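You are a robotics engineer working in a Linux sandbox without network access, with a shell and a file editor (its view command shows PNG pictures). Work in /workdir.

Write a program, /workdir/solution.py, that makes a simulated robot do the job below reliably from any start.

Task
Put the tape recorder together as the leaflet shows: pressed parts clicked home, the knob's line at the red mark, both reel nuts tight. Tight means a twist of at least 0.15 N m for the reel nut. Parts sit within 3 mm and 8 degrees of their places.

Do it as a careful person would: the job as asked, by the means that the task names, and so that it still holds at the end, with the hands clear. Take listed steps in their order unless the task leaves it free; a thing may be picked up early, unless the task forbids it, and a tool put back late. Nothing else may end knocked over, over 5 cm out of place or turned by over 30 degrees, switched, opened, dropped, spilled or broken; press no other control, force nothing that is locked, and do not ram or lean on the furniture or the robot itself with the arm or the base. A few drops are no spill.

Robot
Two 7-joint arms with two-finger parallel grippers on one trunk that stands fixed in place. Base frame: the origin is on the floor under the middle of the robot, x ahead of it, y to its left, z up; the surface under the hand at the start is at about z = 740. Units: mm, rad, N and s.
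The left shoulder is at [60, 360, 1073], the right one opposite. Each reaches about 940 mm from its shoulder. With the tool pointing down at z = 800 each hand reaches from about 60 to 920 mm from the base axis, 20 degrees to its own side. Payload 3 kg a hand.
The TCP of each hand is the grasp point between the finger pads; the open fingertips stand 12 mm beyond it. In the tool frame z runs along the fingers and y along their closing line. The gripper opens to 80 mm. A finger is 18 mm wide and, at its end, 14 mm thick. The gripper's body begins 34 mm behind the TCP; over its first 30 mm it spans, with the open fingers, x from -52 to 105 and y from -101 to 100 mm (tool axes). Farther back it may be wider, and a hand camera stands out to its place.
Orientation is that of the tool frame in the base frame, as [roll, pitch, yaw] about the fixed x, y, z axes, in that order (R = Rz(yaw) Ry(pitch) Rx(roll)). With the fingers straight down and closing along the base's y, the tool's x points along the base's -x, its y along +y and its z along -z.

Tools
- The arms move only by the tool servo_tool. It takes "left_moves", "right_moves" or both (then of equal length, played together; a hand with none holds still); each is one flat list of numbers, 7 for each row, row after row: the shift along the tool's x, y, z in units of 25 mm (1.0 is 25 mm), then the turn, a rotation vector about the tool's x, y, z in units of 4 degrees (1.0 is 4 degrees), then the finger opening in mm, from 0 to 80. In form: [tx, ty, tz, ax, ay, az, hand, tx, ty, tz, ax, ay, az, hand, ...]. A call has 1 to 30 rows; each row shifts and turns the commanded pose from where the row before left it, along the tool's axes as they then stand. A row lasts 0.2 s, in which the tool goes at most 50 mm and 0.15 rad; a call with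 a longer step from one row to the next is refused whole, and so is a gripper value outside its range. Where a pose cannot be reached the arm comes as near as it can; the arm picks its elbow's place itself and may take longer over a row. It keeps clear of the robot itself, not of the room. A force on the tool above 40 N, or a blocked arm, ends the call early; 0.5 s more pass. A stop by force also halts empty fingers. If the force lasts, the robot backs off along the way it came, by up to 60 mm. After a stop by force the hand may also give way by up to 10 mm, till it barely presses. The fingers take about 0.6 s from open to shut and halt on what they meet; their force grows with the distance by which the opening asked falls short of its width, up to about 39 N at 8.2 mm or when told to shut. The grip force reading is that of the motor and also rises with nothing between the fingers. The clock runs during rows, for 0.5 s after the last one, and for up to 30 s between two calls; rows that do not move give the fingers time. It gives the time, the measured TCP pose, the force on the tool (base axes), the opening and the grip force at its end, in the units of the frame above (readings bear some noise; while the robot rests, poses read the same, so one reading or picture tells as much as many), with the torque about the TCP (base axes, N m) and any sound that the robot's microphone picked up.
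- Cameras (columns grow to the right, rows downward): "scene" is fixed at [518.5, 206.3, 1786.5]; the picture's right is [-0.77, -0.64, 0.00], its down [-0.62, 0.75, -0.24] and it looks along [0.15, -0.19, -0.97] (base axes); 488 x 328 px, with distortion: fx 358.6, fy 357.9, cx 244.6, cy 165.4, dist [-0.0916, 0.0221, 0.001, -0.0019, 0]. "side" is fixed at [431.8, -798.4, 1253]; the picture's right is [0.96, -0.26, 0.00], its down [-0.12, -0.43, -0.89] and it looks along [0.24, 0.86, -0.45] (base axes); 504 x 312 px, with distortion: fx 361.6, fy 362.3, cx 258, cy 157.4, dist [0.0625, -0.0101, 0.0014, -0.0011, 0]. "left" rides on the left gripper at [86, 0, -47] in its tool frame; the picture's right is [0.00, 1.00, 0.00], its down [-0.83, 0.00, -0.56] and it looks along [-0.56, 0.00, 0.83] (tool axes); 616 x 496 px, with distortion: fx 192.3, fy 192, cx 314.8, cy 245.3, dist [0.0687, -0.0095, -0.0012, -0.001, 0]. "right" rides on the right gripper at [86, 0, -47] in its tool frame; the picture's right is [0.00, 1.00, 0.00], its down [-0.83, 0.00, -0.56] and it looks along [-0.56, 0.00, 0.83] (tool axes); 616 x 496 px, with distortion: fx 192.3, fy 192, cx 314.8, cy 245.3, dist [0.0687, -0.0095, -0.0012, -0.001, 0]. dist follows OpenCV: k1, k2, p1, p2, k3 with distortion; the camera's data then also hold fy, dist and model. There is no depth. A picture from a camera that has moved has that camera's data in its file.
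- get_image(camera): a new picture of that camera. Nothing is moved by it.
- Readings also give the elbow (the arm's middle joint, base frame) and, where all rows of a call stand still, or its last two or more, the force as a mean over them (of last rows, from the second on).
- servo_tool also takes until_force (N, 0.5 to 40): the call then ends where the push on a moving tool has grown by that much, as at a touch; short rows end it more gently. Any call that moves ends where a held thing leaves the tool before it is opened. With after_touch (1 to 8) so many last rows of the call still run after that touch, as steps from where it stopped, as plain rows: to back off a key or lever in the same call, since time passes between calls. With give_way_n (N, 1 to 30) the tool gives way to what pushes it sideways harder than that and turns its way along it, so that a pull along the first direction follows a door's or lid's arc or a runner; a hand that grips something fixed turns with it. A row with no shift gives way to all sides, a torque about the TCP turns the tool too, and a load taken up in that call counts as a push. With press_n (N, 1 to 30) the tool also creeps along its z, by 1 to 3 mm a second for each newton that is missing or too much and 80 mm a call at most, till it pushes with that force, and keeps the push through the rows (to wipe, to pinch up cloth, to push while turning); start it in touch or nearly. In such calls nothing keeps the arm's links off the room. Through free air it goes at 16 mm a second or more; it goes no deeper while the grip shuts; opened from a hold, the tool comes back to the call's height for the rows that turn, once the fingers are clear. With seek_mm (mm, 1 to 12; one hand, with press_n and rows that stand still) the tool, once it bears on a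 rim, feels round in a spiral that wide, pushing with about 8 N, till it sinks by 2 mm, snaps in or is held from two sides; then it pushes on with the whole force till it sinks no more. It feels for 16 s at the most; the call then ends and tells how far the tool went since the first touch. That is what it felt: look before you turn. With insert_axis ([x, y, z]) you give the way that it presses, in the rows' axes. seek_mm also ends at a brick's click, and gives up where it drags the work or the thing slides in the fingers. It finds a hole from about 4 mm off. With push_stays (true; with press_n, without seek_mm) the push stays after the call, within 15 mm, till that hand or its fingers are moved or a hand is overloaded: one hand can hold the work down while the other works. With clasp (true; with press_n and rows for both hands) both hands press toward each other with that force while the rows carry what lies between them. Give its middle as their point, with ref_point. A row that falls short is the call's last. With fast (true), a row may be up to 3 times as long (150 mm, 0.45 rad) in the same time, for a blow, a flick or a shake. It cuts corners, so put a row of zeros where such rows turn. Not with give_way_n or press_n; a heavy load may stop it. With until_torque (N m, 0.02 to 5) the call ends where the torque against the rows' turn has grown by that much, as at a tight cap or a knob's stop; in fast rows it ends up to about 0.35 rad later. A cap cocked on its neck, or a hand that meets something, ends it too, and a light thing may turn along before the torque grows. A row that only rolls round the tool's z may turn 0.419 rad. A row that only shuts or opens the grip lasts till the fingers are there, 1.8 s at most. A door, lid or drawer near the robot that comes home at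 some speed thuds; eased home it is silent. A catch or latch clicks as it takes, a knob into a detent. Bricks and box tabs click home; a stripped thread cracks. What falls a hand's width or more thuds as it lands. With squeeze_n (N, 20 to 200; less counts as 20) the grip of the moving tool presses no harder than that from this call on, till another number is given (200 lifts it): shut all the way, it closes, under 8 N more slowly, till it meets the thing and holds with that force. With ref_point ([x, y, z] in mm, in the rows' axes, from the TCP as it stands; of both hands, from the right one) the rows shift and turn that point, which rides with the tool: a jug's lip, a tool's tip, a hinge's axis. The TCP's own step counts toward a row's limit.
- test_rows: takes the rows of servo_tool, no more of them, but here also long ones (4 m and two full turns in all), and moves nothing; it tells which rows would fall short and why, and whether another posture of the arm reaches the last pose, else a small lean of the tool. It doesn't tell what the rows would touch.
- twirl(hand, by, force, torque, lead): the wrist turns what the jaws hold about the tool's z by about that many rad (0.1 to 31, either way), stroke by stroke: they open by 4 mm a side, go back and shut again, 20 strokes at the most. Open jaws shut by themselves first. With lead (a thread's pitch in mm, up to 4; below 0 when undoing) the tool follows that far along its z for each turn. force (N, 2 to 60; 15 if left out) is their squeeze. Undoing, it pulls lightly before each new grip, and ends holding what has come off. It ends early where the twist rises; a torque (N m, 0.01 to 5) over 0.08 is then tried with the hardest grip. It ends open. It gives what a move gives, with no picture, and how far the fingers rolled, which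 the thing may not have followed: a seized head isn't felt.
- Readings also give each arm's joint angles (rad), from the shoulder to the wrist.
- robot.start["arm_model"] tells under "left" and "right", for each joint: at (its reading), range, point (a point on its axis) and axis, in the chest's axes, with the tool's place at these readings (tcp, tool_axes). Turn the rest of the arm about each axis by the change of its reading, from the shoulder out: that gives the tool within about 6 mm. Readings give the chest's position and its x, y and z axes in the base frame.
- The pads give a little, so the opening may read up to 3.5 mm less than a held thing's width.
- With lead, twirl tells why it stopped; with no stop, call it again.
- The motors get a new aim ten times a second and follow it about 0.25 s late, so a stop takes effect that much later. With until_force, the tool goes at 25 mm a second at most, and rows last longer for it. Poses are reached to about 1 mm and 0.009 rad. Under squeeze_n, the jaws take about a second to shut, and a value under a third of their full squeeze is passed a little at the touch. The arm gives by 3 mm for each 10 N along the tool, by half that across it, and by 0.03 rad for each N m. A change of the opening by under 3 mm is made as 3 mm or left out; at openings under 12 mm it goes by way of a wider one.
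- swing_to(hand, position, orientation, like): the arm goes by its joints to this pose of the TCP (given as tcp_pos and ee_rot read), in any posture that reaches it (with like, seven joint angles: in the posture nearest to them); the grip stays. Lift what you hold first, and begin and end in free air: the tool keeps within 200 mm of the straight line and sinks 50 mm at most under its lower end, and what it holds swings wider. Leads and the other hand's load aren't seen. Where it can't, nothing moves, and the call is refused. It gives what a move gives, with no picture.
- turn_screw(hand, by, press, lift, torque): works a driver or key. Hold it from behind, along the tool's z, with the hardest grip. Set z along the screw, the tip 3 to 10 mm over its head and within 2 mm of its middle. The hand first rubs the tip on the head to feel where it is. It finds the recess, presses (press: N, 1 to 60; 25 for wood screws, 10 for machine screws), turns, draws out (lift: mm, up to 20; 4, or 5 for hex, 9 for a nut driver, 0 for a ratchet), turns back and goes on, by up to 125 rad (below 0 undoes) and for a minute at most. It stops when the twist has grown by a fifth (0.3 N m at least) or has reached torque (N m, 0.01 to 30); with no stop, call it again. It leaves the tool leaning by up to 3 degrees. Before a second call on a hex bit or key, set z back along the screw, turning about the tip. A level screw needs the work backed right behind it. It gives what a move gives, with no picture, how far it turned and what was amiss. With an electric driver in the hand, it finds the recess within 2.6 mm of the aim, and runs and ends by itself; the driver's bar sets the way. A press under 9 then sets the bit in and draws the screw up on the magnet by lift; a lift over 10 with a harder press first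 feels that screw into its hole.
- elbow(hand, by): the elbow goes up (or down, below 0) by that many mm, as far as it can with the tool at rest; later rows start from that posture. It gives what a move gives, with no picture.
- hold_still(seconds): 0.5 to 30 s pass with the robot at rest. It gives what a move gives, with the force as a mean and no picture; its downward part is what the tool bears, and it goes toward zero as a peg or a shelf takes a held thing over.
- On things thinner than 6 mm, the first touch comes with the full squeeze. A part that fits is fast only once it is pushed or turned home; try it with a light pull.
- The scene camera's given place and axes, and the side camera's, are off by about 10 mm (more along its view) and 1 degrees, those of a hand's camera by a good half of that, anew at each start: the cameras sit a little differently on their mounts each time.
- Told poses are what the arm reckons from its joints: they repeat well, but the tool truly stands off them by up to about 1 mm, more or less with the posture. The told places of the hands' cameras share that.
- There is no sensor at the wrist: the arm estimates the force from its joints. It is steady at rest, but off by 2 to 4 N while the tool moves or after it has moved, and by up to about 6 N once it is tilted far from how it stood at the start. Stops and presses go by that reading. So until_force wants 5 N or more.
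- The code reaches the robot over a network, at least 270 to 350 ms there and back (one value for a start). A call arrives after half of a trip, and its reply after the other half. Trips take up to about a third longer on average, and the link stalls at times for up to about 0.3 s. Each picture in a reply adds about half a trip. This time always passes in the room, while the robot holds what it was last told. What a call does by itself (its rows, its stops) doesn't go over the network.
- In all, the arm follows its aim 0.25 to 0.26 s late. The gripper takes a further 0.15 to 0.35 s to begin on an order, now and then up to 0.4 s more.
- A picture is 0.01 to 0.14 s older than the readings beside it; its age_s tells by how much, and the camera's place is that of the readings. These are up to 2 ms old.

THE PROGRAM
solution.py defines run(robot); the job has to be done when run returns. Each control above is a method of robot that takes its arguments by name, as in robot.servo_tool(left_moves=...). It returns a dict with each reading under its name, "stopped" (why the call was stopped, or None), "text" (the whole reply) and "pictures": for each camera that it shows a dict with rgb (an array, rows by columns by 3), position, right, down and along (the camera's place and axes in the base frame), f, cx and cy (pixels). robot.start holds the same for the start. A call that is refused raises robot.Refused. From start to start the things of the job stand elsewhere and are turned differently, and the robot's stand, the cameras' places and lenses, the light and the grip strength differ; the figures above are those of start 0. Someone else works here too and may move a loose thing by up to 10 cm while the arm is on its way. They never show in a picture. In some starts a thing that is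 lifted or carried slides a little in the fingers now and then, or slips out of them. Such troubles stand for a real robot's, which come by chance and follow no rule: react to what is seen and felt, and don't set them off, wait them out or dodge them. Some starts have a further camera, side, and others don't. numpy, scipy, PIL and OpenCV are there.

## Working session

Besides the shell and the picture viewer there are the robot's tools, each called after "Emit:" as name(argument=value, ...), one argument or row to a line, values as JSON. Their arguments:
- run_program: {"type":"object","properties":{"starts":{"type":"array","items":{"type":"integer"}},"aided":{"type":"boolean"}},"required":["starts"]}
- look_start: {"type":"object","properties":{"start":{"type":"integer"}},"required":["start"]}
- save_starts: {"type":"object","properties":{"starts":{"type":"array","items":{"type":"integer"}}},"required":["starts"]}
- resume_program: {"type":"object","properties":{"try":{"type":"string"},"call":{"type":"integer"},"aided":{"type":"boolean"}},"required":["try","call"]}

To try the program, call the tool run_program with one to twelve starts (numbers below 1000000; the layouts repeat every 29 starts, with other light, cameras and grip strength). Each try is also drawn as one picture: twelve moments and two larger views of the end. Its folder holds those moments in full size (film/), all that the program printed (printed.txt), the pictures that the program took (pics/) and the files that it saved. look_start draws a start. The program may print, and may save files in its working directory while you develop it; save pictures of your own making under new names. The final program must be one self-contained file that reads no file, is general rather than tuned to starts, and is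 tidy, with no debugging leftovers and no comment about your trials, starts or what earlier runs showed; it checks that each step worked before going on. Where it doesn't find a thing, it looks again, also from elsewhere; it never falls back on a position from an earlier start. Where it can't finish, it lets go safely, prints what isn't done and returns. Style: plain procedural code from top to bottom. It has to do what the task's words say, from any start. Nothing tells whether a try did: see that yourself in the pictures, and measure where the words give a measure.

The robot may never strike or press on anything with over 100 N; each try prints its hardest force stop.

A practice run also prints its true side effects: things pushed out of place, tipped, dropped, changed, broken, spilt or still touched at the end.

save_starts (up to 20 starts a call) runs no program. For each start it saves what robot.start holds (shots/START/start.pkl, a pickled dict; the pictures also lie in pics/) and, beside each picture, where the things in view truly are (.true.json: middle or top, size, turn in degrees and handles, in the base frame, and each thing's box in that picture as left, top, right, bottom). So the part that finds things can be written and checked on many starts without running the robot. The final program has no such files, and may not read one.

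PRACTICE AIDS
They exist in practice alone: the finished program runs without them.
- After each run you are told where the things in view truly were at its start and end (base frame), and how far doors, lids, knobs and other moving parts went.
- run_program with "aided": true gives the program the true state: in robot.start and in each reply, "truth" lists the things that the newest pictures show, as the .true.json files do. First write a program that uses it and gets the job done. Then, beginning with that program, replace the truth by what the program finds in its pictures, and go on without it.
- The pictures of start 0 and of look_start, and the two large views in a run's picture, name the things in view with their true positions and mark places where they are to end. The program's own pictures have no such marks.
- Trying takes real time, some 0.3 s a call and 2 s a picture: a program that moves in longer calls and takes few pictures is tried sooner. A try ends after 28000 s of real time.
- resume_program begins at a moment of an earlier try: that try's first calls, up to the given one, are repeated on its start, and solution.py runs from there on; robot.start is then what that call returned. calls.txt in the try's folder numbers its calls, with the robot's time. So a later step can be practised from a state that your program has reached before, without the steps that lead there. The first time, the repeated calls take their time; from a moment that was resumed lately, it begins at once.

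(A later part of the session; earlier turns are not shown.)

```bash
cd /workdir; ls; ls src dev; grep -v '^   \.' runs/018_start1/log.txt | head -150
```

```text
__pycache__
dev
pics
runs
shots
solution.py
src
start0
dev:
base.py
build.sh
cal009.npz
cal017.pkl
calib0.py
cam.py
cand0.pkl
cand6.pkl
crops.py
feat.py
lg.sh
m.png
m0.png
m2.png
m6.png
mont.py
o1.txt
o2.txt
off.py
q.py
r1.py
r2.py
r3.py
t0.py
t1.py
tmp
trace.py
truthtab.py
v1.py
v2.py
v2s.py
v3.py

src:
a_head.py
b_cam.py
c_parts.py
d_move.py
e_plan.py
f_job.py
20 found full reel [(0.83, array([ 838.6, -260.2,   -1.4]))]
20 found empty reel [(0.76, array([799.5, 284.5,  16.7]))]
20 found reel platter [(0.97, array([ 619.8, -166. ,    0. ])), (0.96, array([687.7, -27.2,  -0. ]))]
20 found head cover [(0.81, array([ 725.9, -292.9,   23.1]))]
20 found head block [(0.74, array([620.7, 115.1, 286.5]))]
20 found pinch roller [(0.58, array([600.7, 316.3,   0. ]))]
20 found speed knob [(0.76, array([ 697.8, -167.6,  177.5]))]
20 found reel nut [(0.92, array([674.7, 248.3,  -0. ])), (0.85, array([ 589.1, -270.3,   -0. ]))]
20 found guide roller [(0.73, array([626.7, 254.4,  -0. ])), (0.38, array([564.4, 141.4,  -0. ]))]
20 found roller cap [(0.86, array([ 691.7, -223.3,    0. ])), (0.84, array([ 763.9, -173. ,    0. ])), (0.66, array([697.8,  51. ,  -0. ]))]
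20 shift reel platter right [ 620. -166.    0.] [ 620.   -177.47] yaw 20 0 31
55 confirm reel platter 0.86 [ 0.4 -0.1  0. ] TRUTH err [0.2 0.9] 0.0 tilt 0 z 745.0
64 took reel platter miss [-0.6 -0.2 -0.1] w 52.3
73 confirm reel platter 0.88 [0.  0.9 0. ] TRUTH err [0.  0.5] 0.0 tilt 0 z 745.0
73 shift reel platter left [688. -27.  -0.] [685.   297.53] yaw -30 0 15
89 confirm reel platter 0.43 [-3.2  4.6  0. ] TRUTH err [-2.5  5.4] 0.0 tilt 0 z 745.0
89 shift reel platter left [684. -23.  -0.] [685.   297.53] yaw -30 0 15
98 confirm reel platter 0.29 [-4.8  0.1  0. ] TRUTH err [-7.4  5.5] 0.0 tilt 0 z 745.0
98 not confirmed reel platter
113 again reel platter 0.88 [687.6 -27.3   0. ] TRUTH err [0.6 0.7] 0.0 tilt 0 z 745.0
113 shift reel platter left [688. -27.   0.] [685.   297.53] yaw -30 0 15
127 confirm reel platter 0.34 [-4.3  6.2  0. ] TRUTH err [-3.7  6.8] 0.0 tilt 0 z 745.0
127 shift reel platter left [683. -21.   0.] [685.   297.53] yaw -30 0 15
136 confirm reel platter 0.31 [-2.2  2.2  0. ] TRUTH err [-5.9  9. ] 0.0 tilt 0 z 745.0
144 took reel platter miss [1.  0.  0.4] w 51.6
154 confirm reel platter 0.31 [ 4.7 -1.1  0. ] TRUTH err [-0.3  7.4] 0.0 tilt 0 z 745.0
154 shift head block right [621. 115. 286.] [ 730.   -197.47] yaw 16 0 28
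164 confirm head block 0.77 [-1.4 -1.7 -0.3] TRUTH err [-1.   0.2] 0.2 tilt 0 z 749.0
171 took head block miss [-0.1 -0.3  0.1] w 47.5
181 confirm head block 0.85 [5.3 0.6 0.2] TRUTH err [ 0.3 -1.4] 0.2 tilt 0 z 749.0
181 shift speed knob right [ 698. -168.  177.] [ 655.   -222.47] yaw 97 0 15
186 confirm speed knob 0.53 [ 0.1 -0.  -4.3] TRUTH err [-0.1 -0.7] -9.8 tilt 0 z 748.0
192 took speed knob miss [0.2 0.4 0.3] w 20.9
201 confirm speed knob 0.25 [ 7.6 -4.6 46.4] TRUTH err [ 7.6 -5. ] 37.4 tilt 0 z 748.0
201 not confirmed speed knob
210 again speed knob 0.62 [ 655.5 -222.7  224. ] TRUTH err [ 0.5 -0.7] -5.0 tilt 0 z 748.0
210 shift guide roller left [564. 141.  -0.] [600.   262.53] yaw -70 0 32
217 not confirmed guide roller
227 again guide roller 0.75 [625.1 154.5  -0. ] TRUTH err [0.1 0.5] 0.0 tilt 0 z 747.0
227 shift guide roller left [625. 154.  -0.] [600.   262.53] yaw -60 0 32
232 not confirmed guide roller
241 again guide roller 0.88 [625.8 154.4  -0. ] TRUTH err [0.8 0.4] 0.0 tilt 0 z 747.0
241 shift guide roller left [626. 154.  -0.] [600.   262.53] yaw -60 0 32
246 not confirmed guide roller
255 again guide roller 0.86 [625.6 154.5   0. ] TRUTH err [0.6 0.5] 0.0 tilt 0 z 747.0
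255 shift guide roller left [626. 154.   0.] [600.   262.53] yaw -60 0 32
260 not confirmed guide roller
269 again guide roller 0.75 [626.1 154.4  -0. ] TRUTH err [1.1 0.4] 0.0 tilt 0 z 747.0
269 shift guide roller left [626. 154.  -0.] [600.   262.53] yaw -60 0 32
274 not confirmed guide roller
283 again guide roller 0.84 [625.7 154.5   0. ] TRUTH err [0.7 0.5] 0.0 tilt 0 z 747.0
283 shift guide roller left [626. 154.   0.] [600.   262.53] yaw -60 0 32
288 not confirmed guide roller
297 again guide roller 0.88 [625.6 154.4   0. ] TRUTH err [0.6 0.4] 0.0 tilt 0 z 747.0
297 shift guide roller left [626. 154.   0.] [600.   262.53] yaw -60 0 32
302 not confirmed guide roller
311 again guide roller 0.83 [625.7 154.4   0. ] TRUTH err [0.7 0.4] 0.0 tilt 0 z 747.0
311 shift guide roller left [626. 154.   0.] [600.   262.53] yaw -60 0 32
316 not confirmed guide roller
325 again guide roller 0.87 [625.8 154.6   0. ] TRUTH err [0.8 0.6] 0.0 tilt 0 z 747.0
325 shift guide roller left [626. 155.   0.] [600.   262.53] yaw -60 0 32
330 not confirmed guide roller
339 again guide roller 0.87 [625.8 154.4   0. ] TRUTH err [0.8 0.4] 0.0 tilt 0 z 747.0
339 shift guide roller left [626. 154.   0.] [600.   262.53] yaw -60 0 32
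344 not confirmed guide roller
353 again guide roller 0.86 [625.9 154.6   0. ] TRUTH err [0.9 0.6] 0.0 tilt 0 z 747.0
353 shift guide roller left [626. 155.   0.] [600.   262.53] yaw -60 0 32
358 not confirmed guide roller
367 again guide roller 0.86 [625.8 154.4   0. ] TRUTH err [0.8 0.4] 0.0 tilt 0 z 747.0
367 shift guide roller left [626. 154.   0.] [600.   262.53] yaw -60 0 32
372 not confirmed guide roller
381 again guide roller 0.9 [625.7 154.4   0. ] TRUTH err [0.7 0.4] 0.0 tilt 0 z 747.0
381 shift guide roller left [626. 154.   0.] [600.   262.53] yaw -60 0 32
386 not confirmed guide roller
395 again guide roller 0.85 [625.7 154.5   0. ] TRUTH err [0.7 0.5] 0.0 tilt 0 z 747.0
395 shift guide roller left [626. 154.   0.] [600.   262.53] yaw -60 0 32
400 not confirmed guide roller
409 again guide roller 0.87 [625.7 154.3   0. ] TRUTH err [0.7 0.3] 0.0 tilt 0 z 747.0
409 shift guide roller left [626. 154.   0.] [600.   262.53] yaw -60 0 32
414 not confirmed guide roller
423 again guide roller 0.87 [625.7 154.7   0. ] TRUTH err [0.7 0.7] 0.0 tilt 0 z 747.0
423 shift guide roller left [626. 155.   0.] [600.   262.53] yaw -60 0 32
428 not confirmed guide roller
437 again guide roller 0.86 [625.5 154.6   0. ] TRUTH err [0.5 0.6] 0.0 tilt 0 z 747.0
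437 shift guide roller left [626. 155.   0.] [600.   262.53] yaw -60 0 32
442 not confirmed guide roller
451 again guide roller 0.86 [625.7 154.5   0. ] TRUTH err [0.7 0.5] 0.0 tilt 0 z 747.0
451 shift guide roller left [626. 154.   0.] [600.   262.53] yaw -60 0 32
456 not confirmed guide roller
465 again guide roller 0.9 [625.7 154.4   0. ] TRUTH err [0.7 0.4] 0.0 tilt 0 z 747.0
465 shift guide roller left [626. 154.   0.] [600.   262.53] yaw -60 0 32
470 not confirmed guide roller
479 again guide roller 0.88 [625.5 154.6   0. ] TRUTH err [0.5 0.6] 0.0 tilt 0 z 747.0
479 shift guide roller left [626. 155.   0.] [600.   262.53] yaw -60 0 32
484 not confirmed guide roller
493 again guide roller 0.85 [625.6 154.3   0. ] TRUTH err [0.6 0.3] 0.0 tilt 0 z 747.0
493 shift guide roller left [626. 154.   0.] [600.   262.53] yaw -60 0 32
498 not confirmed guide roller
507 again guide roller 0.86 [625.3 153.8   0. ] TRUTH err [ 0.3 -0.2] 0.0 tilt 0 z 747.0
507 shift guide roller left [625. 154.   0.] [600.   262.53] yaw -70 0 38
512 not confirmed guide roller
521 again guide roller 0.9 [625.5 154.5   0. ] TRUTH err [0.5 0.5] 0.0 tilt 0 z 747.0
521 shift guide roller left [626. 155.   0.] [600.   262.53] yaw -60 0 32
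526 not confirmed guide roller
535 again guide roller 0.86 [625.7 154.3   0. ] TRUTH err [0.7 0.3] 0.0 tilt 0 z 747.0
Traceback (most recent call last):
  File "solution.py", line 1245, in run
    _run(robot)
    ~~~~^^^^^^^
  File "solution.py", line 1205, in run
    clear_lane(goal)
    ~~~~~~~~~~^^^^^^
  File "solution.py", line 1065, in clear_lane
    raise RuntimeError('the table in front of the deck could not be cleared')
RuntimeError: the table in front of the deck could not be cleared
```

```bash
cd /workdir; cat src/a_head.py src/b_cam.py src/c_parts.py
```

```text
"""Assembles the tape recorder. Lengths are in mm and angles in degrees unless a name says otherwise."""
import cv2
import numpy as np
from scipy import ndimage
from scipy.optimize import least_squares
from scipy.spatial.transform import Rotation

HANDS = ('left', 'right')
SIDE = {'left': 1, 'right': -1}
TABLE_Z = 740.0
DECK_Z = 812.0

# The deck's frame: u runs to the right as seen from its front, v to its back.
CASE = np.array([145.0, 110.0])
PLATE = np.array([140.0, 105.0])
SPINDLES = ((-72, 42), (72, 42))
GUIDE_POSTS = ((-118, -50), (118, -50))
PINCH_POST = (58, -74)
CAPSTAN = (58, -55)
BRASS_PINS = ((-28, -55), (4, -55))
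BLOCK_SITE = (-12, -53.6)
COVER_SITE = (-12, -58.2)
KNOB_SHAFT = (-78, -84)
RED_MARK = (-78, -66.6)

S = {}  # everything the program knows: readings, aims, camera corrections, deck, parts


def wrap(angle, near=0.0, period=360.0):
    return near + (angle - near + period / 2) % period - period / 2


def heading(angle):
    return np.array([np.cos(np.radians(angle)), np.sin(np.radians(angle))])


def bearing(vector):
    return np.degrees(np.arctan2(vector[1], vector[0]))


def turned(points, angle):
    c, s = heading(angle)
    return np.asarray(points, float) @ np.array([[c, s], [-s, c]])


def at_height(xy, z):
    xy = np.asarray(xy, float)
    return np.concatenate([xy, np.broadcast_to(z, xy.shape[:-1])[..., None]], -1)


def from_deck(deck, uv):
    return deck[:2] + turned(uv, deck[2])


def to_deck(deck, xy):
    return turned(np.asarray(xy, float) - deck[:2], -deck[2])


# ---------------------------------------------------------------- cameras

CAMERA_SEAT = np.array([86, 0, -47.3])


def make_view(camera, picture, readings):
    """A picture with its told pose and, for a hand's camera, the pose and opening of that hand."""
    view = dict(camera=camera, told=np.array(picture['position'], float), dist=np.array(picture['dist'], float),
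                axes=np.array([picture['right'], picture['down'], picture['along']], float),
                K=np.array([[picture['f'], 0, picture['cx']], [0, picture['fy'], picture['cy']], [0, 0, 1]]),
                rgb=cv2.GaussianBlur(picture['rgb'].astype(np.float32), (0, 0), 0.7) + 6)
    if camera in HANDS:
        view['tcp'], view['tool'] = tool_pose(camera, readings)
        view['opening'] = readings[camera + '_grip_width']
        view['told'] = view['tcp'] + view['tool'] @ CAMERA_SEAT
    return view


def tool_pose(hand, readings):
    return np.array(readings[hand + '_tcp_pos'], float), Rotation.from_euler('xyz', readings[hand + '_ee_rot']).as_matrix()


def camera_pose(view, mount=None):
    if view['camera'] not in HANDS:
        return view['told'], view['axes']
    mount = S['mount'][view['camera']] if mount is None else mount
    place = view['told'] + mount[:3] @ view['axes']
    return place, Rotation.from_rotvec(mount[3:] / 100).as_matrix().T @ view['axes']


def project(view, points):
    """Pixels of points; those far outside the field of view get a place off the picture."""
    place, axes = camera_pose(view)
    q = (np.asarray(points, float) - place) @ axes.T
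    ahead = q[..., 2] > 0.4 * np.linalg.norm(q, axis=-1)
    x, y = (np.where(ahead, q[..., i] / np.maximum(q[..., 2], 1e-6), -2.4) for i in (0, 1))
    k1, k2, p1, p2, k3 = view['dist']
    r2 = x * x + y * y
    scale = np.where(ahead, 1 + r2 * (k1 + r2 * (k2 + r2 * k3)), 1)
    bent = np.stack([x * scale + 2 * p1 * x * y + p2 * (r2 + 2 * x * x), y * scale + p1 * (r2 + 2 * y * y) + 2 * p2 * x * y], -1)
    return bent * np.diag(view['K'])[:2] + view['K'][:2, 2]


def sight_lines(view, pixels):
    flat = cv2.undistortPointsIter(np.asarray(pixels, float).reshape(-1, 1, 2), view['K'], view['dist'], None, None, (3, 40, 1e-8))
    return np.c_[flat.reshape(-1, 2), np.ones(len(flat))]


def in_sight(view, points):
    """Whether points lie in the picture and are not hidden by the hand's own fingers or body."""
    pixels = project(view, points)
    seen = ((pixels > 2) & (pixels < np.array(view['rgb'].shape[1::-1]) - 3)).all(-1)
    if view['camera'] in HANDS:
        eye, q = ((p - view['tcp']) @ view['tool'] for p in (camera_pose(view)[0], points))
        crossing = eye + (q - eye) * ((eye[0] - 11) / np.maximum(eye[0] - q[..., :1], 1e-6))
        hidden = (crossing[..., 2] < 16) & (np.abs(crossing[..., 1]) > view['opening'] / 2 - 1.5) | (crossing[..., 2] < -25)
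        seen &= ~((q[..., 0] < 11) & hidden)
    return seen


def sample(image, pixels):
    flat = pixels.reshape(-1, 2).astype(np.float32)
    flat = np.concatenate([flat, np.zeros((-len(flat) % 1000, 2), np.float32)]).reshape(-1, 1000, 2)
    values = cv2.remap(image, flat, None, cv2.INTER_LINEAR, borderMode=cv2.BORDER_REPLICATE)
    return values.reshape(-1, *image.shape[2:])[:pixels[..., 0].size].reshape(pixels.shape[:-1] + image.shape[2:])


def grid(low, high, step):
    return np.stack(np.meshgrid(*(np.arange(a, b + step / 2, step) for a, b in zip(low, high)), indexing='ij'), -1)


# ---------------------------------------------------------------- the deck

def search_deck(views):
    """Rough pose (x, y, heading of u) of the grey plate anywhere in front of the robot, or None."""
    step = 5.0
    cells = grid((400, -600), (1200, 600), step)
    total, count = np.zeros(cells.shape[:2], np.float32), np.zeros(cells.shape[:2], np.float32)
    for view in views:
        log = np.log(sample(view['rgb'], project(view, at_height(cells, DECK_Z))))
        seen = in_sight(view, at_height(cells, DECK_Z))
        if not seen.any():
            continue
        warmth = log[..., 0] - log[..., 2]
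        plate = (warmth < np.percentile(warmth[seen], 80) - 0.3) & (log[..., 2] > np.percentile(log[..., 2][seen], 98) - 0.5)
        total += seen * (2.0 * plate - 1)
        count += seen
    evidence = total / (count + 0.5)
    best = (0.35, None)
    for angle in np.arange(-180, 0, 3.0):
        out = np.max(np.abs(turned(grid((-210, -210), (210, 210), step), -angle)) - PLATE, axis=-1)
        inside, border = out < -5, (out > 5) & (out < 30)
        score = cv2.filter2D(evidence, -1, (inside / inside.sum() - border / border.sum()).astype(np.float32) / 2)
        if score.max() > best[0]:
            best = (score.max(), np.r_[cells.reshape(-1, 2)[score.argmax()], angle])
    return best[1]


def plate_edges(view, deck, reach):
    """Points of the plate's edges within reach pixels of where they should be: sight line, axis, side, pixels per mm."""
    found = []
    for axis in (0, 1):
        for side in (-1, 1):
            uv = np.zeros((int(PLATE[1 - axis] / 2) - 2, 2))
            uv[:, 1 - axis] = np.linspace(6 - PLATE[1 - axis], PLATE[1 - axis] - 6, len(uv))
            uv[:, axis] = side * PLATE[axis]
            spots = [at_height(from_deck(deck, uv + d), DECK_Z) for d in (0, np.eye(2)[1 - axis], side * np.eye(2)[axis])]
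            here, along, out = (project(view, p) for p in spots)
            seen = in_sight(view, spots[0]) & in_sight(view, spots[2])
            if not seen.any():
                continue
            here, along, out = here[seen], (along - here)[seen], (out - here)[seen]
            normal = along[:, ::-1] * [1, -1] / np.linalg.norm(along, axis=1)[:, None]
            gain = (normal * out).sum(1)
            normal *= np.sign(gain)[:, None]
            steps = np.arange(-reach - 2, reach + 2.1, 0.25)
            profile = sample(view['rgb'], here[:, None] + steps[:, None] * normal[:, None]) @ [-0.5, 0, 1]
            fall = profile[:, :-8] - profile[:, 8:]
            peak = fall[:, 4:-4].argmax(1) + 4
            before, top, after = (fall[np.arange(len(peak)), peak + k] for k in (-3, 0, 3))
            good = (top > 10) & (top > before) & (top > after)
            if good.any():
                offset = steps[peak + 4] + 0.375 * (before - after) / np.minimum(before - 2 * top + after, -1e-6)
                lines = sight_lines(view, (here + offset[:, None] * normal)[good])
                found.append(np.c_[lines, np.tile([axis, side], (len(lines), 1)), np.abs(gain[good])])
    return np.concatenate(found) if found else np.zeros((0, 6))


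def edge_errors(view, edges, deck, mount):
    place, axes = camera_pose(view, mount)
    rays = edges[:, :3] @ axes
    uv = to_deck(deck, place[:2] + rays[:, :2] * ((DECK_Z - place[2]) / rays[:, 2])[:, None])
    axis = edges[:, 3].astype(int)
    return (uv[np.arange(len(uv)), axis] * edges[:, 4] - PLATE[axis]) * edges[:, 5]


def calibrate(hand, sets, reaches):
    """Fits the camera's true seat on the hand to sets of (views, deck pose); gives the deck poses and the median error."""
    x = np.concatenate([S['mount'][hand]] + [deck for _, deck in sets])
    for reach in reaches:
        edges = [(6 + 3 * i, view, plate_edges(view, x[6 + 3 * i:9 + 3 * i], reach))
                 for i, (views, _) in enumerate(sets) for view in views]

        def errors(x):
            return np.concatenate([edge_errors(view, e, x[i:i + 3], x[:6]) for i, view, e in edges] + [x[:6] / 30])

        fit = least_squares(errors, x, loss='cauchy', f_scale=max(0.4, reach / 8))
        x = fit.x
        S['mount'][hand] = x[:6]
    return x[6:].reshape(-1, 3), np.median(np.abs(fit.fun))


def fit_deck(views, deck, reaches):
    """Refines a deck pose; gives None unless edges of both directions bear it out."""
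    for reach in reaches:
        edges = [(view, plate_edges(view, deck, reach)) for view in views]

        def errors(x, start=deck):
            return np.concatenate([edge_errors(view, e, x, None) for view, e in edges] + [(x - start) * [0.02, 0.02, 0.05]])

        fit = least_squares(errors, deck, loss='cauchy', f_scale=max(0.4, reach / 8))
        deck = fit.x
    axis = np.concatenate([e[:, 3] for _, e in edges])[np.abs(fit.fun[:-3]) < 0.6]
    return deck if min((axis == 0).sum(), (axis == 1).sum()) >= 15 else None


def balance_white(hand, views, deck):
    """The grey plate gives the camera's colour cast and its level of brightness."""
    spots = at_height(from_deck(deck, grid(20 - PLATE, PLATE - 20, 10).reshape(-1, 2)), DECK_Z)
    rgb = np.concatenate([sample(v['rgb'], project(v, spots))[in_sight(v, spots)] for v in views])
    S['white'][hand] = (np.median(rgb / rgb[:, 1:2], 0) * np.percentile(rgb[:, 1], 75)).astype(np.float32)


def face_deck(views, deck):
    """The plate's outline fits both ways round; the red mark tells front from back."""
    def redness(pose):
        spots = at_height(from_deck(pose, RED_MARK + grid((-4, -4), (4, 4), 1).reshape(-1, 2)), DECK_Z)
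        colours = [sample(v['rgb'], project(v, spots)) for v in views if in_sight(v, spots).all()]
        return max([np.ptp(np.log(c[:, 0] / c[:, 1])) for c in colours], default=0.15)

    return max((deck, deck + [0, 0, 180]), key=redness)


# ---------------------------------------------------------------- the parts

# Hues as (log red/green, log green/blue) under white light.
HUES = (('wood', 0.18, 0.30), ('plain', 0.04, 0.02), ('brass', 0.26, 0.85), ('orange', 0.60, 0.75), ('orange', 0.60, 0.40),
        ('red', 1.05, 0.08), ('red', 0.55, 0.02), ('green', -0.46, 0.33), ('blue', -0.50, -0.56),
        ('other', -0.8, -0.1), ('other', 0.4, -0.7), ('other', 0.2, 1.45))

# Mixes of red, green and blue that fall off at a part's outline and that shadows on the table hardly change.
CONTRAST = dict(green=(-1, 1.2, 0), orange=(1, -0.7, -0.7), black=(-0.6, -0.3, 0), brass=(0.3, 0.4, -1.2),
                plain=(-0.62, 0, 1), red=(0.85, -1, 0), blue=(-0.7, 0, 1))

KINDS = {  # number, hue, length, width, height
    'full reel': (1, 'red', 126, 126, 11.5),
    'empty reel': (1, 'blue', 126, 126, 11.5),
    'reel platter': (2, 'black', 54, 54, 10),
    'head cover': (1, 'orange', 55, 29, 24),
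    'head block': (1, 'green', 47, 12, 19),  # its top; the heads stand out 10 mm in front of that
    'pinch roller': (1, 'black', 28, 28, 14),
    'speed knob': (1, 'black', 22, 22, 16),
    'reel nut': (2, 'plain', 26, 26, 16),
    'guide roller': (2, 'brass', 18, 18, 14),
    'roller cap': (3, 'plain', 14, 14, 11.5),
}
GLOSSY = ('head block', 'reel nut')  # their sides mirror the table, so only the top is looked for
NUT_FACE = 22.4
BOXES = ('head block', 'head cover')
REELS = ('full reel', 'empty reel')
KEYED = (*BOXES, *REELS, 'speed knob')


def hue_mask(view, hue):
    if 'hues' not in view:
        log = np.log(cv2.GaussianBlur(view['rgb'], (0, 0), 0.6) / S['white'][view['camera']])
        a, b = log[..., 0] - log[..., 1], log[..., 1] - log[..., 2]
        view['hues'] = np.argmin([(a - ha) ** 2 + (b - hb) ** 2 for _, ha, hb in HUES], 0).astype(np.uint8)
        view['dark'] = -log[..., 1]
    return view['dark'] if hue == 'dark' else np.float32([name == hue for name, _, _ in HUES])[view['hues']]


def behind_deck(view, points):
    place = camera_pose(view)[0]
    hidden = np.zeros(points.shape[:-1], bool)
    for z in (DECK_Z - 40, DECK_Z - 20, DECK_Z - 1):
        share = (z - points[..., 2:]) / (place[2] - points[..., 2:])
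        through = points[..., :2] + share * (place[:2] - points[..., :2])
        hidden |= (share[..., 0] > 0) & (np.abs(to_deck(S['deck'], through)) < CASE).all(-1)
    return hidden


def survey_maps(views, cells, heights, hues):
    """Per cell and hue, how surely an upright piece of that hue spans the given heights there; nearer views count more."""
    maps = {name: np.zeros(cells.shape[:-1], np.float32) for name in (*hues, 'weight')}
    for view in views:
        points = [at_height(cells, z) for z in heights]
        pixels = [project(view, p) for p in points]
        weight = in_sight(view, points[0]) * in_sight(view, points[-1]) * ~behind_deck(view, points[0])
        weight = weight * (250 / np.linalg.norm(points[0] - view['told'], axis=-1)) ** 4
        for hue in hues:
            maps[hue] += weight * np.min([sample(hue_mask(view, hue), p) for p in pixels], 0)
        maps['weight'] += weight
    return {name: m if name == 'weight' else m / (maps['weight'] + 1e-6) for name, m in maps.items()}


def mean_over(image, mask):
    return cv2.filter2D(image, -1, (mask / mask.sum()).astype(np.float32))


def match_kind(kind, views, cells, floor):
    """Score (0 to 1) and heading of an upright part of this kind at each cell."""
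    _, hue, length, width, height = KINDS[kind]
    step = cells[1, 0, 0] - cells[0, 0, 0]
    length = NUT_FACE if kind == 'reel nut' else length
    heights = [floor + height] if kind in ('roller cap', *GLOSSY, *REELS) else [floor + 1, floor + height]
    maps = survey_maps(views, cells, heights, {hue, 'dark', 'wood', 'plain', 'brass'})
    span = step * np.ceil((length * 0.6 + 10) / step)
    local = grid((-span, -span), (span, span), step)
    radius, sector = np.linalg.norm(local, axis=-1), bearing(local.T).T // 45 % 8
    best, headings = np.zeros(cells.shape[:2], np.float32), np.zeros(cells.shape[:2])
    for angle in np.arange(0, 180, 7.5) if kind in BOXES else [0]:
        out = np.max(np.abs(turned(local, -angle)) - [length / 2, width / 2], -1) if kind in BOXES else radius - length / 2
        inside, border = out < -1.5, (out > 1.5) & (out < 7)
        if kind in REELS:
            inside &= (radius > 55) | (radius < 20)
        if kind == 'pinch roller':
            inside &= radius > 7.5
        darker = mean_over(maps['dark'], inside) - np.sort([mean_over(maps['dark'], border & (sector == k)) for k in range(8)], 0)[5]
        if hue == 'black':
            hub = np.minimum(3 * mean_over(maps['brass'], radius < 6.5), 1)
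            score = np.clip(darker / 0.7, 0, 1) * np.minimum(0.3 + 2 * mean_over(maps['plain'], inside), 1)
            score *= 0.4 + 0.6 * (hub if kind == 'pinch roller' else 1 - hub)
        else:
            score = mean_over(maps[hue], inside) * (1 - mean_over(maps[hue], border)) ** 2
            score *= darker < 0.3 if hue == 'plain' else 1.2 if kind in BOXES else 1
        if kind == 'head block':
            score *= np.minimum(0.4 + 4 * mean_over(maps['plain'], border & (np.abs(turned(local, -angle)[..., 0]) < 20)), 1)
        score *= (0.5 + 0.5 * mean_over(maps['wood'], border)) * (maps['weight'] > 0.01)
        headings[score > best] = angle
        best = np.maximum(best, score)
    return best, headings


def hull_points(kind):
    """Corner points of a part that stands upright at the origin; a block's heads are on its -y side."""
    _, _, length, width, height = KINDS[kind]
    if kind in BOXES:
        rim = grid((-1, -1), (1, 1), 2).reshape(-1, 2) * [length / 2, width / 2]
    else:
        rim = heading(np.arange(0, 360, 10)).T * (NUT_FACE if kind == 'reel nut' else length) / 2
    return np.concatenate([at_height(rim, z) for z in ([height] if kind in GLOSSY else [0, height])])


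def placed(points, pose, floor):
    return at_height(pose[:2] + turned(points[:, :2], pose[2]), floor + points[:, 2])


def outline_edges(view, points, pose, floor, contrast, reach):
    """Along a part's outline in a view: its own points, the nearest edges' pixels, their normals and their strengths."""
    pixels = project(view, placed(points, pose, floor))
    if in_sight(view, placed(points, pose, floor)).mean() < 0.3 or pixels.min() < -60:
        return None
    corners = cv2.convexHull(pixels.astype(np.float32), returnPoints=False)[:, 0]
    corners = np.r_[corners, corners[0]]
    run = np.r_[0, np.cumsum(np.linalg.norm(np.diff(pixels[corners], axis=0), axis=1))]
    along = np.linspace(0, run[-1], 72, endpoint=False)
    own = np.stack([np.interp(along, run, points[corners, i]) for i in range(3)], 1)
    world = placed(own, pose, floor)
    here = project(view, world)
    normal = (np.roll(here, -1, 0) - np.roll(here, 1, 0))[:, ::-1] * [1, -1]
    normal /= np.linalg.norm(normal, axis=1)[:, None] * np.sign(((here - here.mean(0)) * normal).sum())
    steps = np.arange(-reach - 2, reach + 2.1, 0.25)
    rgb = sample(view['rgb'], here[:, None] + steps[:, None] * normal[:, None]) / S['white'][view['camera']]
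    profile = rgb @ contrast / np.percentile(rgb[:, -1, 1], 70)
    fall = profile[:, :-8] - profile[:, 8:]
    peak = (fall * np.exp(-(steps[4:-4] / (1.5 * reach)) ** 2))[:, 4:-4].argmax(1) + 4
    before, top, after = (fall[np.arange(len(peak)), peak + k] for k in (-3, 0, 3))
    offset = steps[peak + 4] + np.clip(0.375 * (before - after) / np.minimum(before - 2 * top + after, -1e-6), -1, 1)
    strength = np.clip(top / 0.06 - 0.3, 0, 1) * (top > before) * (top > after)
    seen = in_sight(view, world) & ~behind_deck(view, world + [0, 0, 2])
    return (own[seen], (here + offset[:, None] * normal)[seen], normal[seen], strength[seen]) if seen.sum() > 20 else None


def fit_outline(kind, views, pose, floor, reaches=(5, 3, 2)):
    """Moves a pose till the part's outline lies on the edges in the views; also gives the share of the outline that does."""
    points, contrast = hull_points(kind), CONTRAST[KINDS[kind][1]]
    views = sorted(views, key=lambda v: np.linalg.norm(v['told'] - [*pose[:2], floor]))
    for reach in reaches:
        edges = [(v, *e) for v in views if (e := outline_edges(v, points, pose, floor, contrast, reach))][:4]
        if not edges:
            return pose, 0.0
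        views, strength = [e[0] for e in edges], np.concatenate([e[4] for e in edges])

        def misses(x):
            # x[3] is the width by which blur seems to swell or shrink the outline
            return np.concatenate([((project(v, placed(own, x, floor)) - at) * normal).sum(1) + x[3] for v, own, at, normal, _ in edges])

        start = np.r_[pose, 0]
        stiffness = [0.05, 0.05, 0.02 if kind in BOXES else 10, 1.5]
        x = least_squares(lambda x: np.r_[misses(x) * strength, (x - start) * stiffness], start, loss='cauchy', f_scale=reach / 4).x
        pose = x[:3]
    return pose, float(np.mean(strength * (np.abs(misses(x * [1, 1, 1, 0.5])) < 1.2)))


def ring_values(views, centre, z, radii, hue):
    """Weighted mean over the views of one hue on circles round a centre, by whole degrees."""
    cells = centre + np.asarray(radii)[:, None, None] * heading(np.arange(360)).T
    maps = survey_maps(views, cells, [z], {hue})
    return maps[hue].mean(0), (maps['weight'] > 0.01).all(0)


def read_heading(kind, views, pose, floor):
    """The heading of a reel's spoke, of the knob's line, or of the block's length with its heads on the right."""
    _, hue, _, _, height = KINDS[kind]
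    if kind in REELS:
        values, seen = ring_values(views, pose[:2], floor + height, np.arange(40, 50), hue)
        folded = (values * seen).reshape(3, 120).sum(0) / np.maximum(seen.reshape(3, 120).sum(0), 1)
        return np.degrees(np.angle(folded @ np.exp(3j * np.radians(np.arange(120))))) / 3
    if kind == 'speed knob':
        values, _ = ring_values(views, pose[:2], floor + height, np.arange(4, 8.1, 0.5), 'dark')
        values = ndimage.gaussian_filter1d(values, 8, mode='wrap')
        near = np.arange(-25, 26) + values.argmin()
        return float(np.average(near, weights=np.maximum(values[near % 360].mean() - values[near % 360], 1e-6)))
    if kind == 'head block':
        spots = pose[:2] + turned(grid((-20, -10), (20, 10), 2)[:, [0, -1]], pose[2])
        maps = survey_maps(views, spots, [floor + height - 3], {'plain', 'dark'})
        chrome = maps['plain'].mean(0) + 3 * maps['dark'].std(0)
        return pose[2] + (180 if chrome[1] > chrome[0] else 0)
    return pose[2]


def find_kind(kind, views, low, high, others, floor=TABLE_Z, number=1):
    """The likeliest upright parts of a kind within a rectangle and clear of the others, best first, as (score, pose)."""
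    _, _, length, width, _ = KINDS[kind]
    cells = grid(np.asarray(low) - length / 2 - 8, np.asarray(high) + length / 2 + 8, 2.0)
    score, headings = match_kind(kind, views, cells, floor)
    score[~((cells >= low) & (cells <= high)).all(-1)] = 0
    for other in others:
        score[np.linalg.norm(cells - other['pose'][:2], axis=-1) < (width + KINDS[other['kind']][3]) / 2 - 4] = 0
    found = []
    while len(found) < number + 2 and score.max() > 0.15:
        at = np.unravel_index(score.argmax(), score.shape)
        pose = np.r_[cells[at], headings[at]]
        pose[2] = read_heading(kind, views, pose, floor)
        pose, support = fit_outline(kind, views, pose, floor)
        pose[2] = read_heading(kind, views, pose, floor)
        found.append((float(np.sqrt(score[at] * support)), pose))
        score[np.linalg.norm(cells - cells[at], axis=-1) < width * 0.9] = 0
    return sorted(found, key=lambda f: -f[0])[:number]
```

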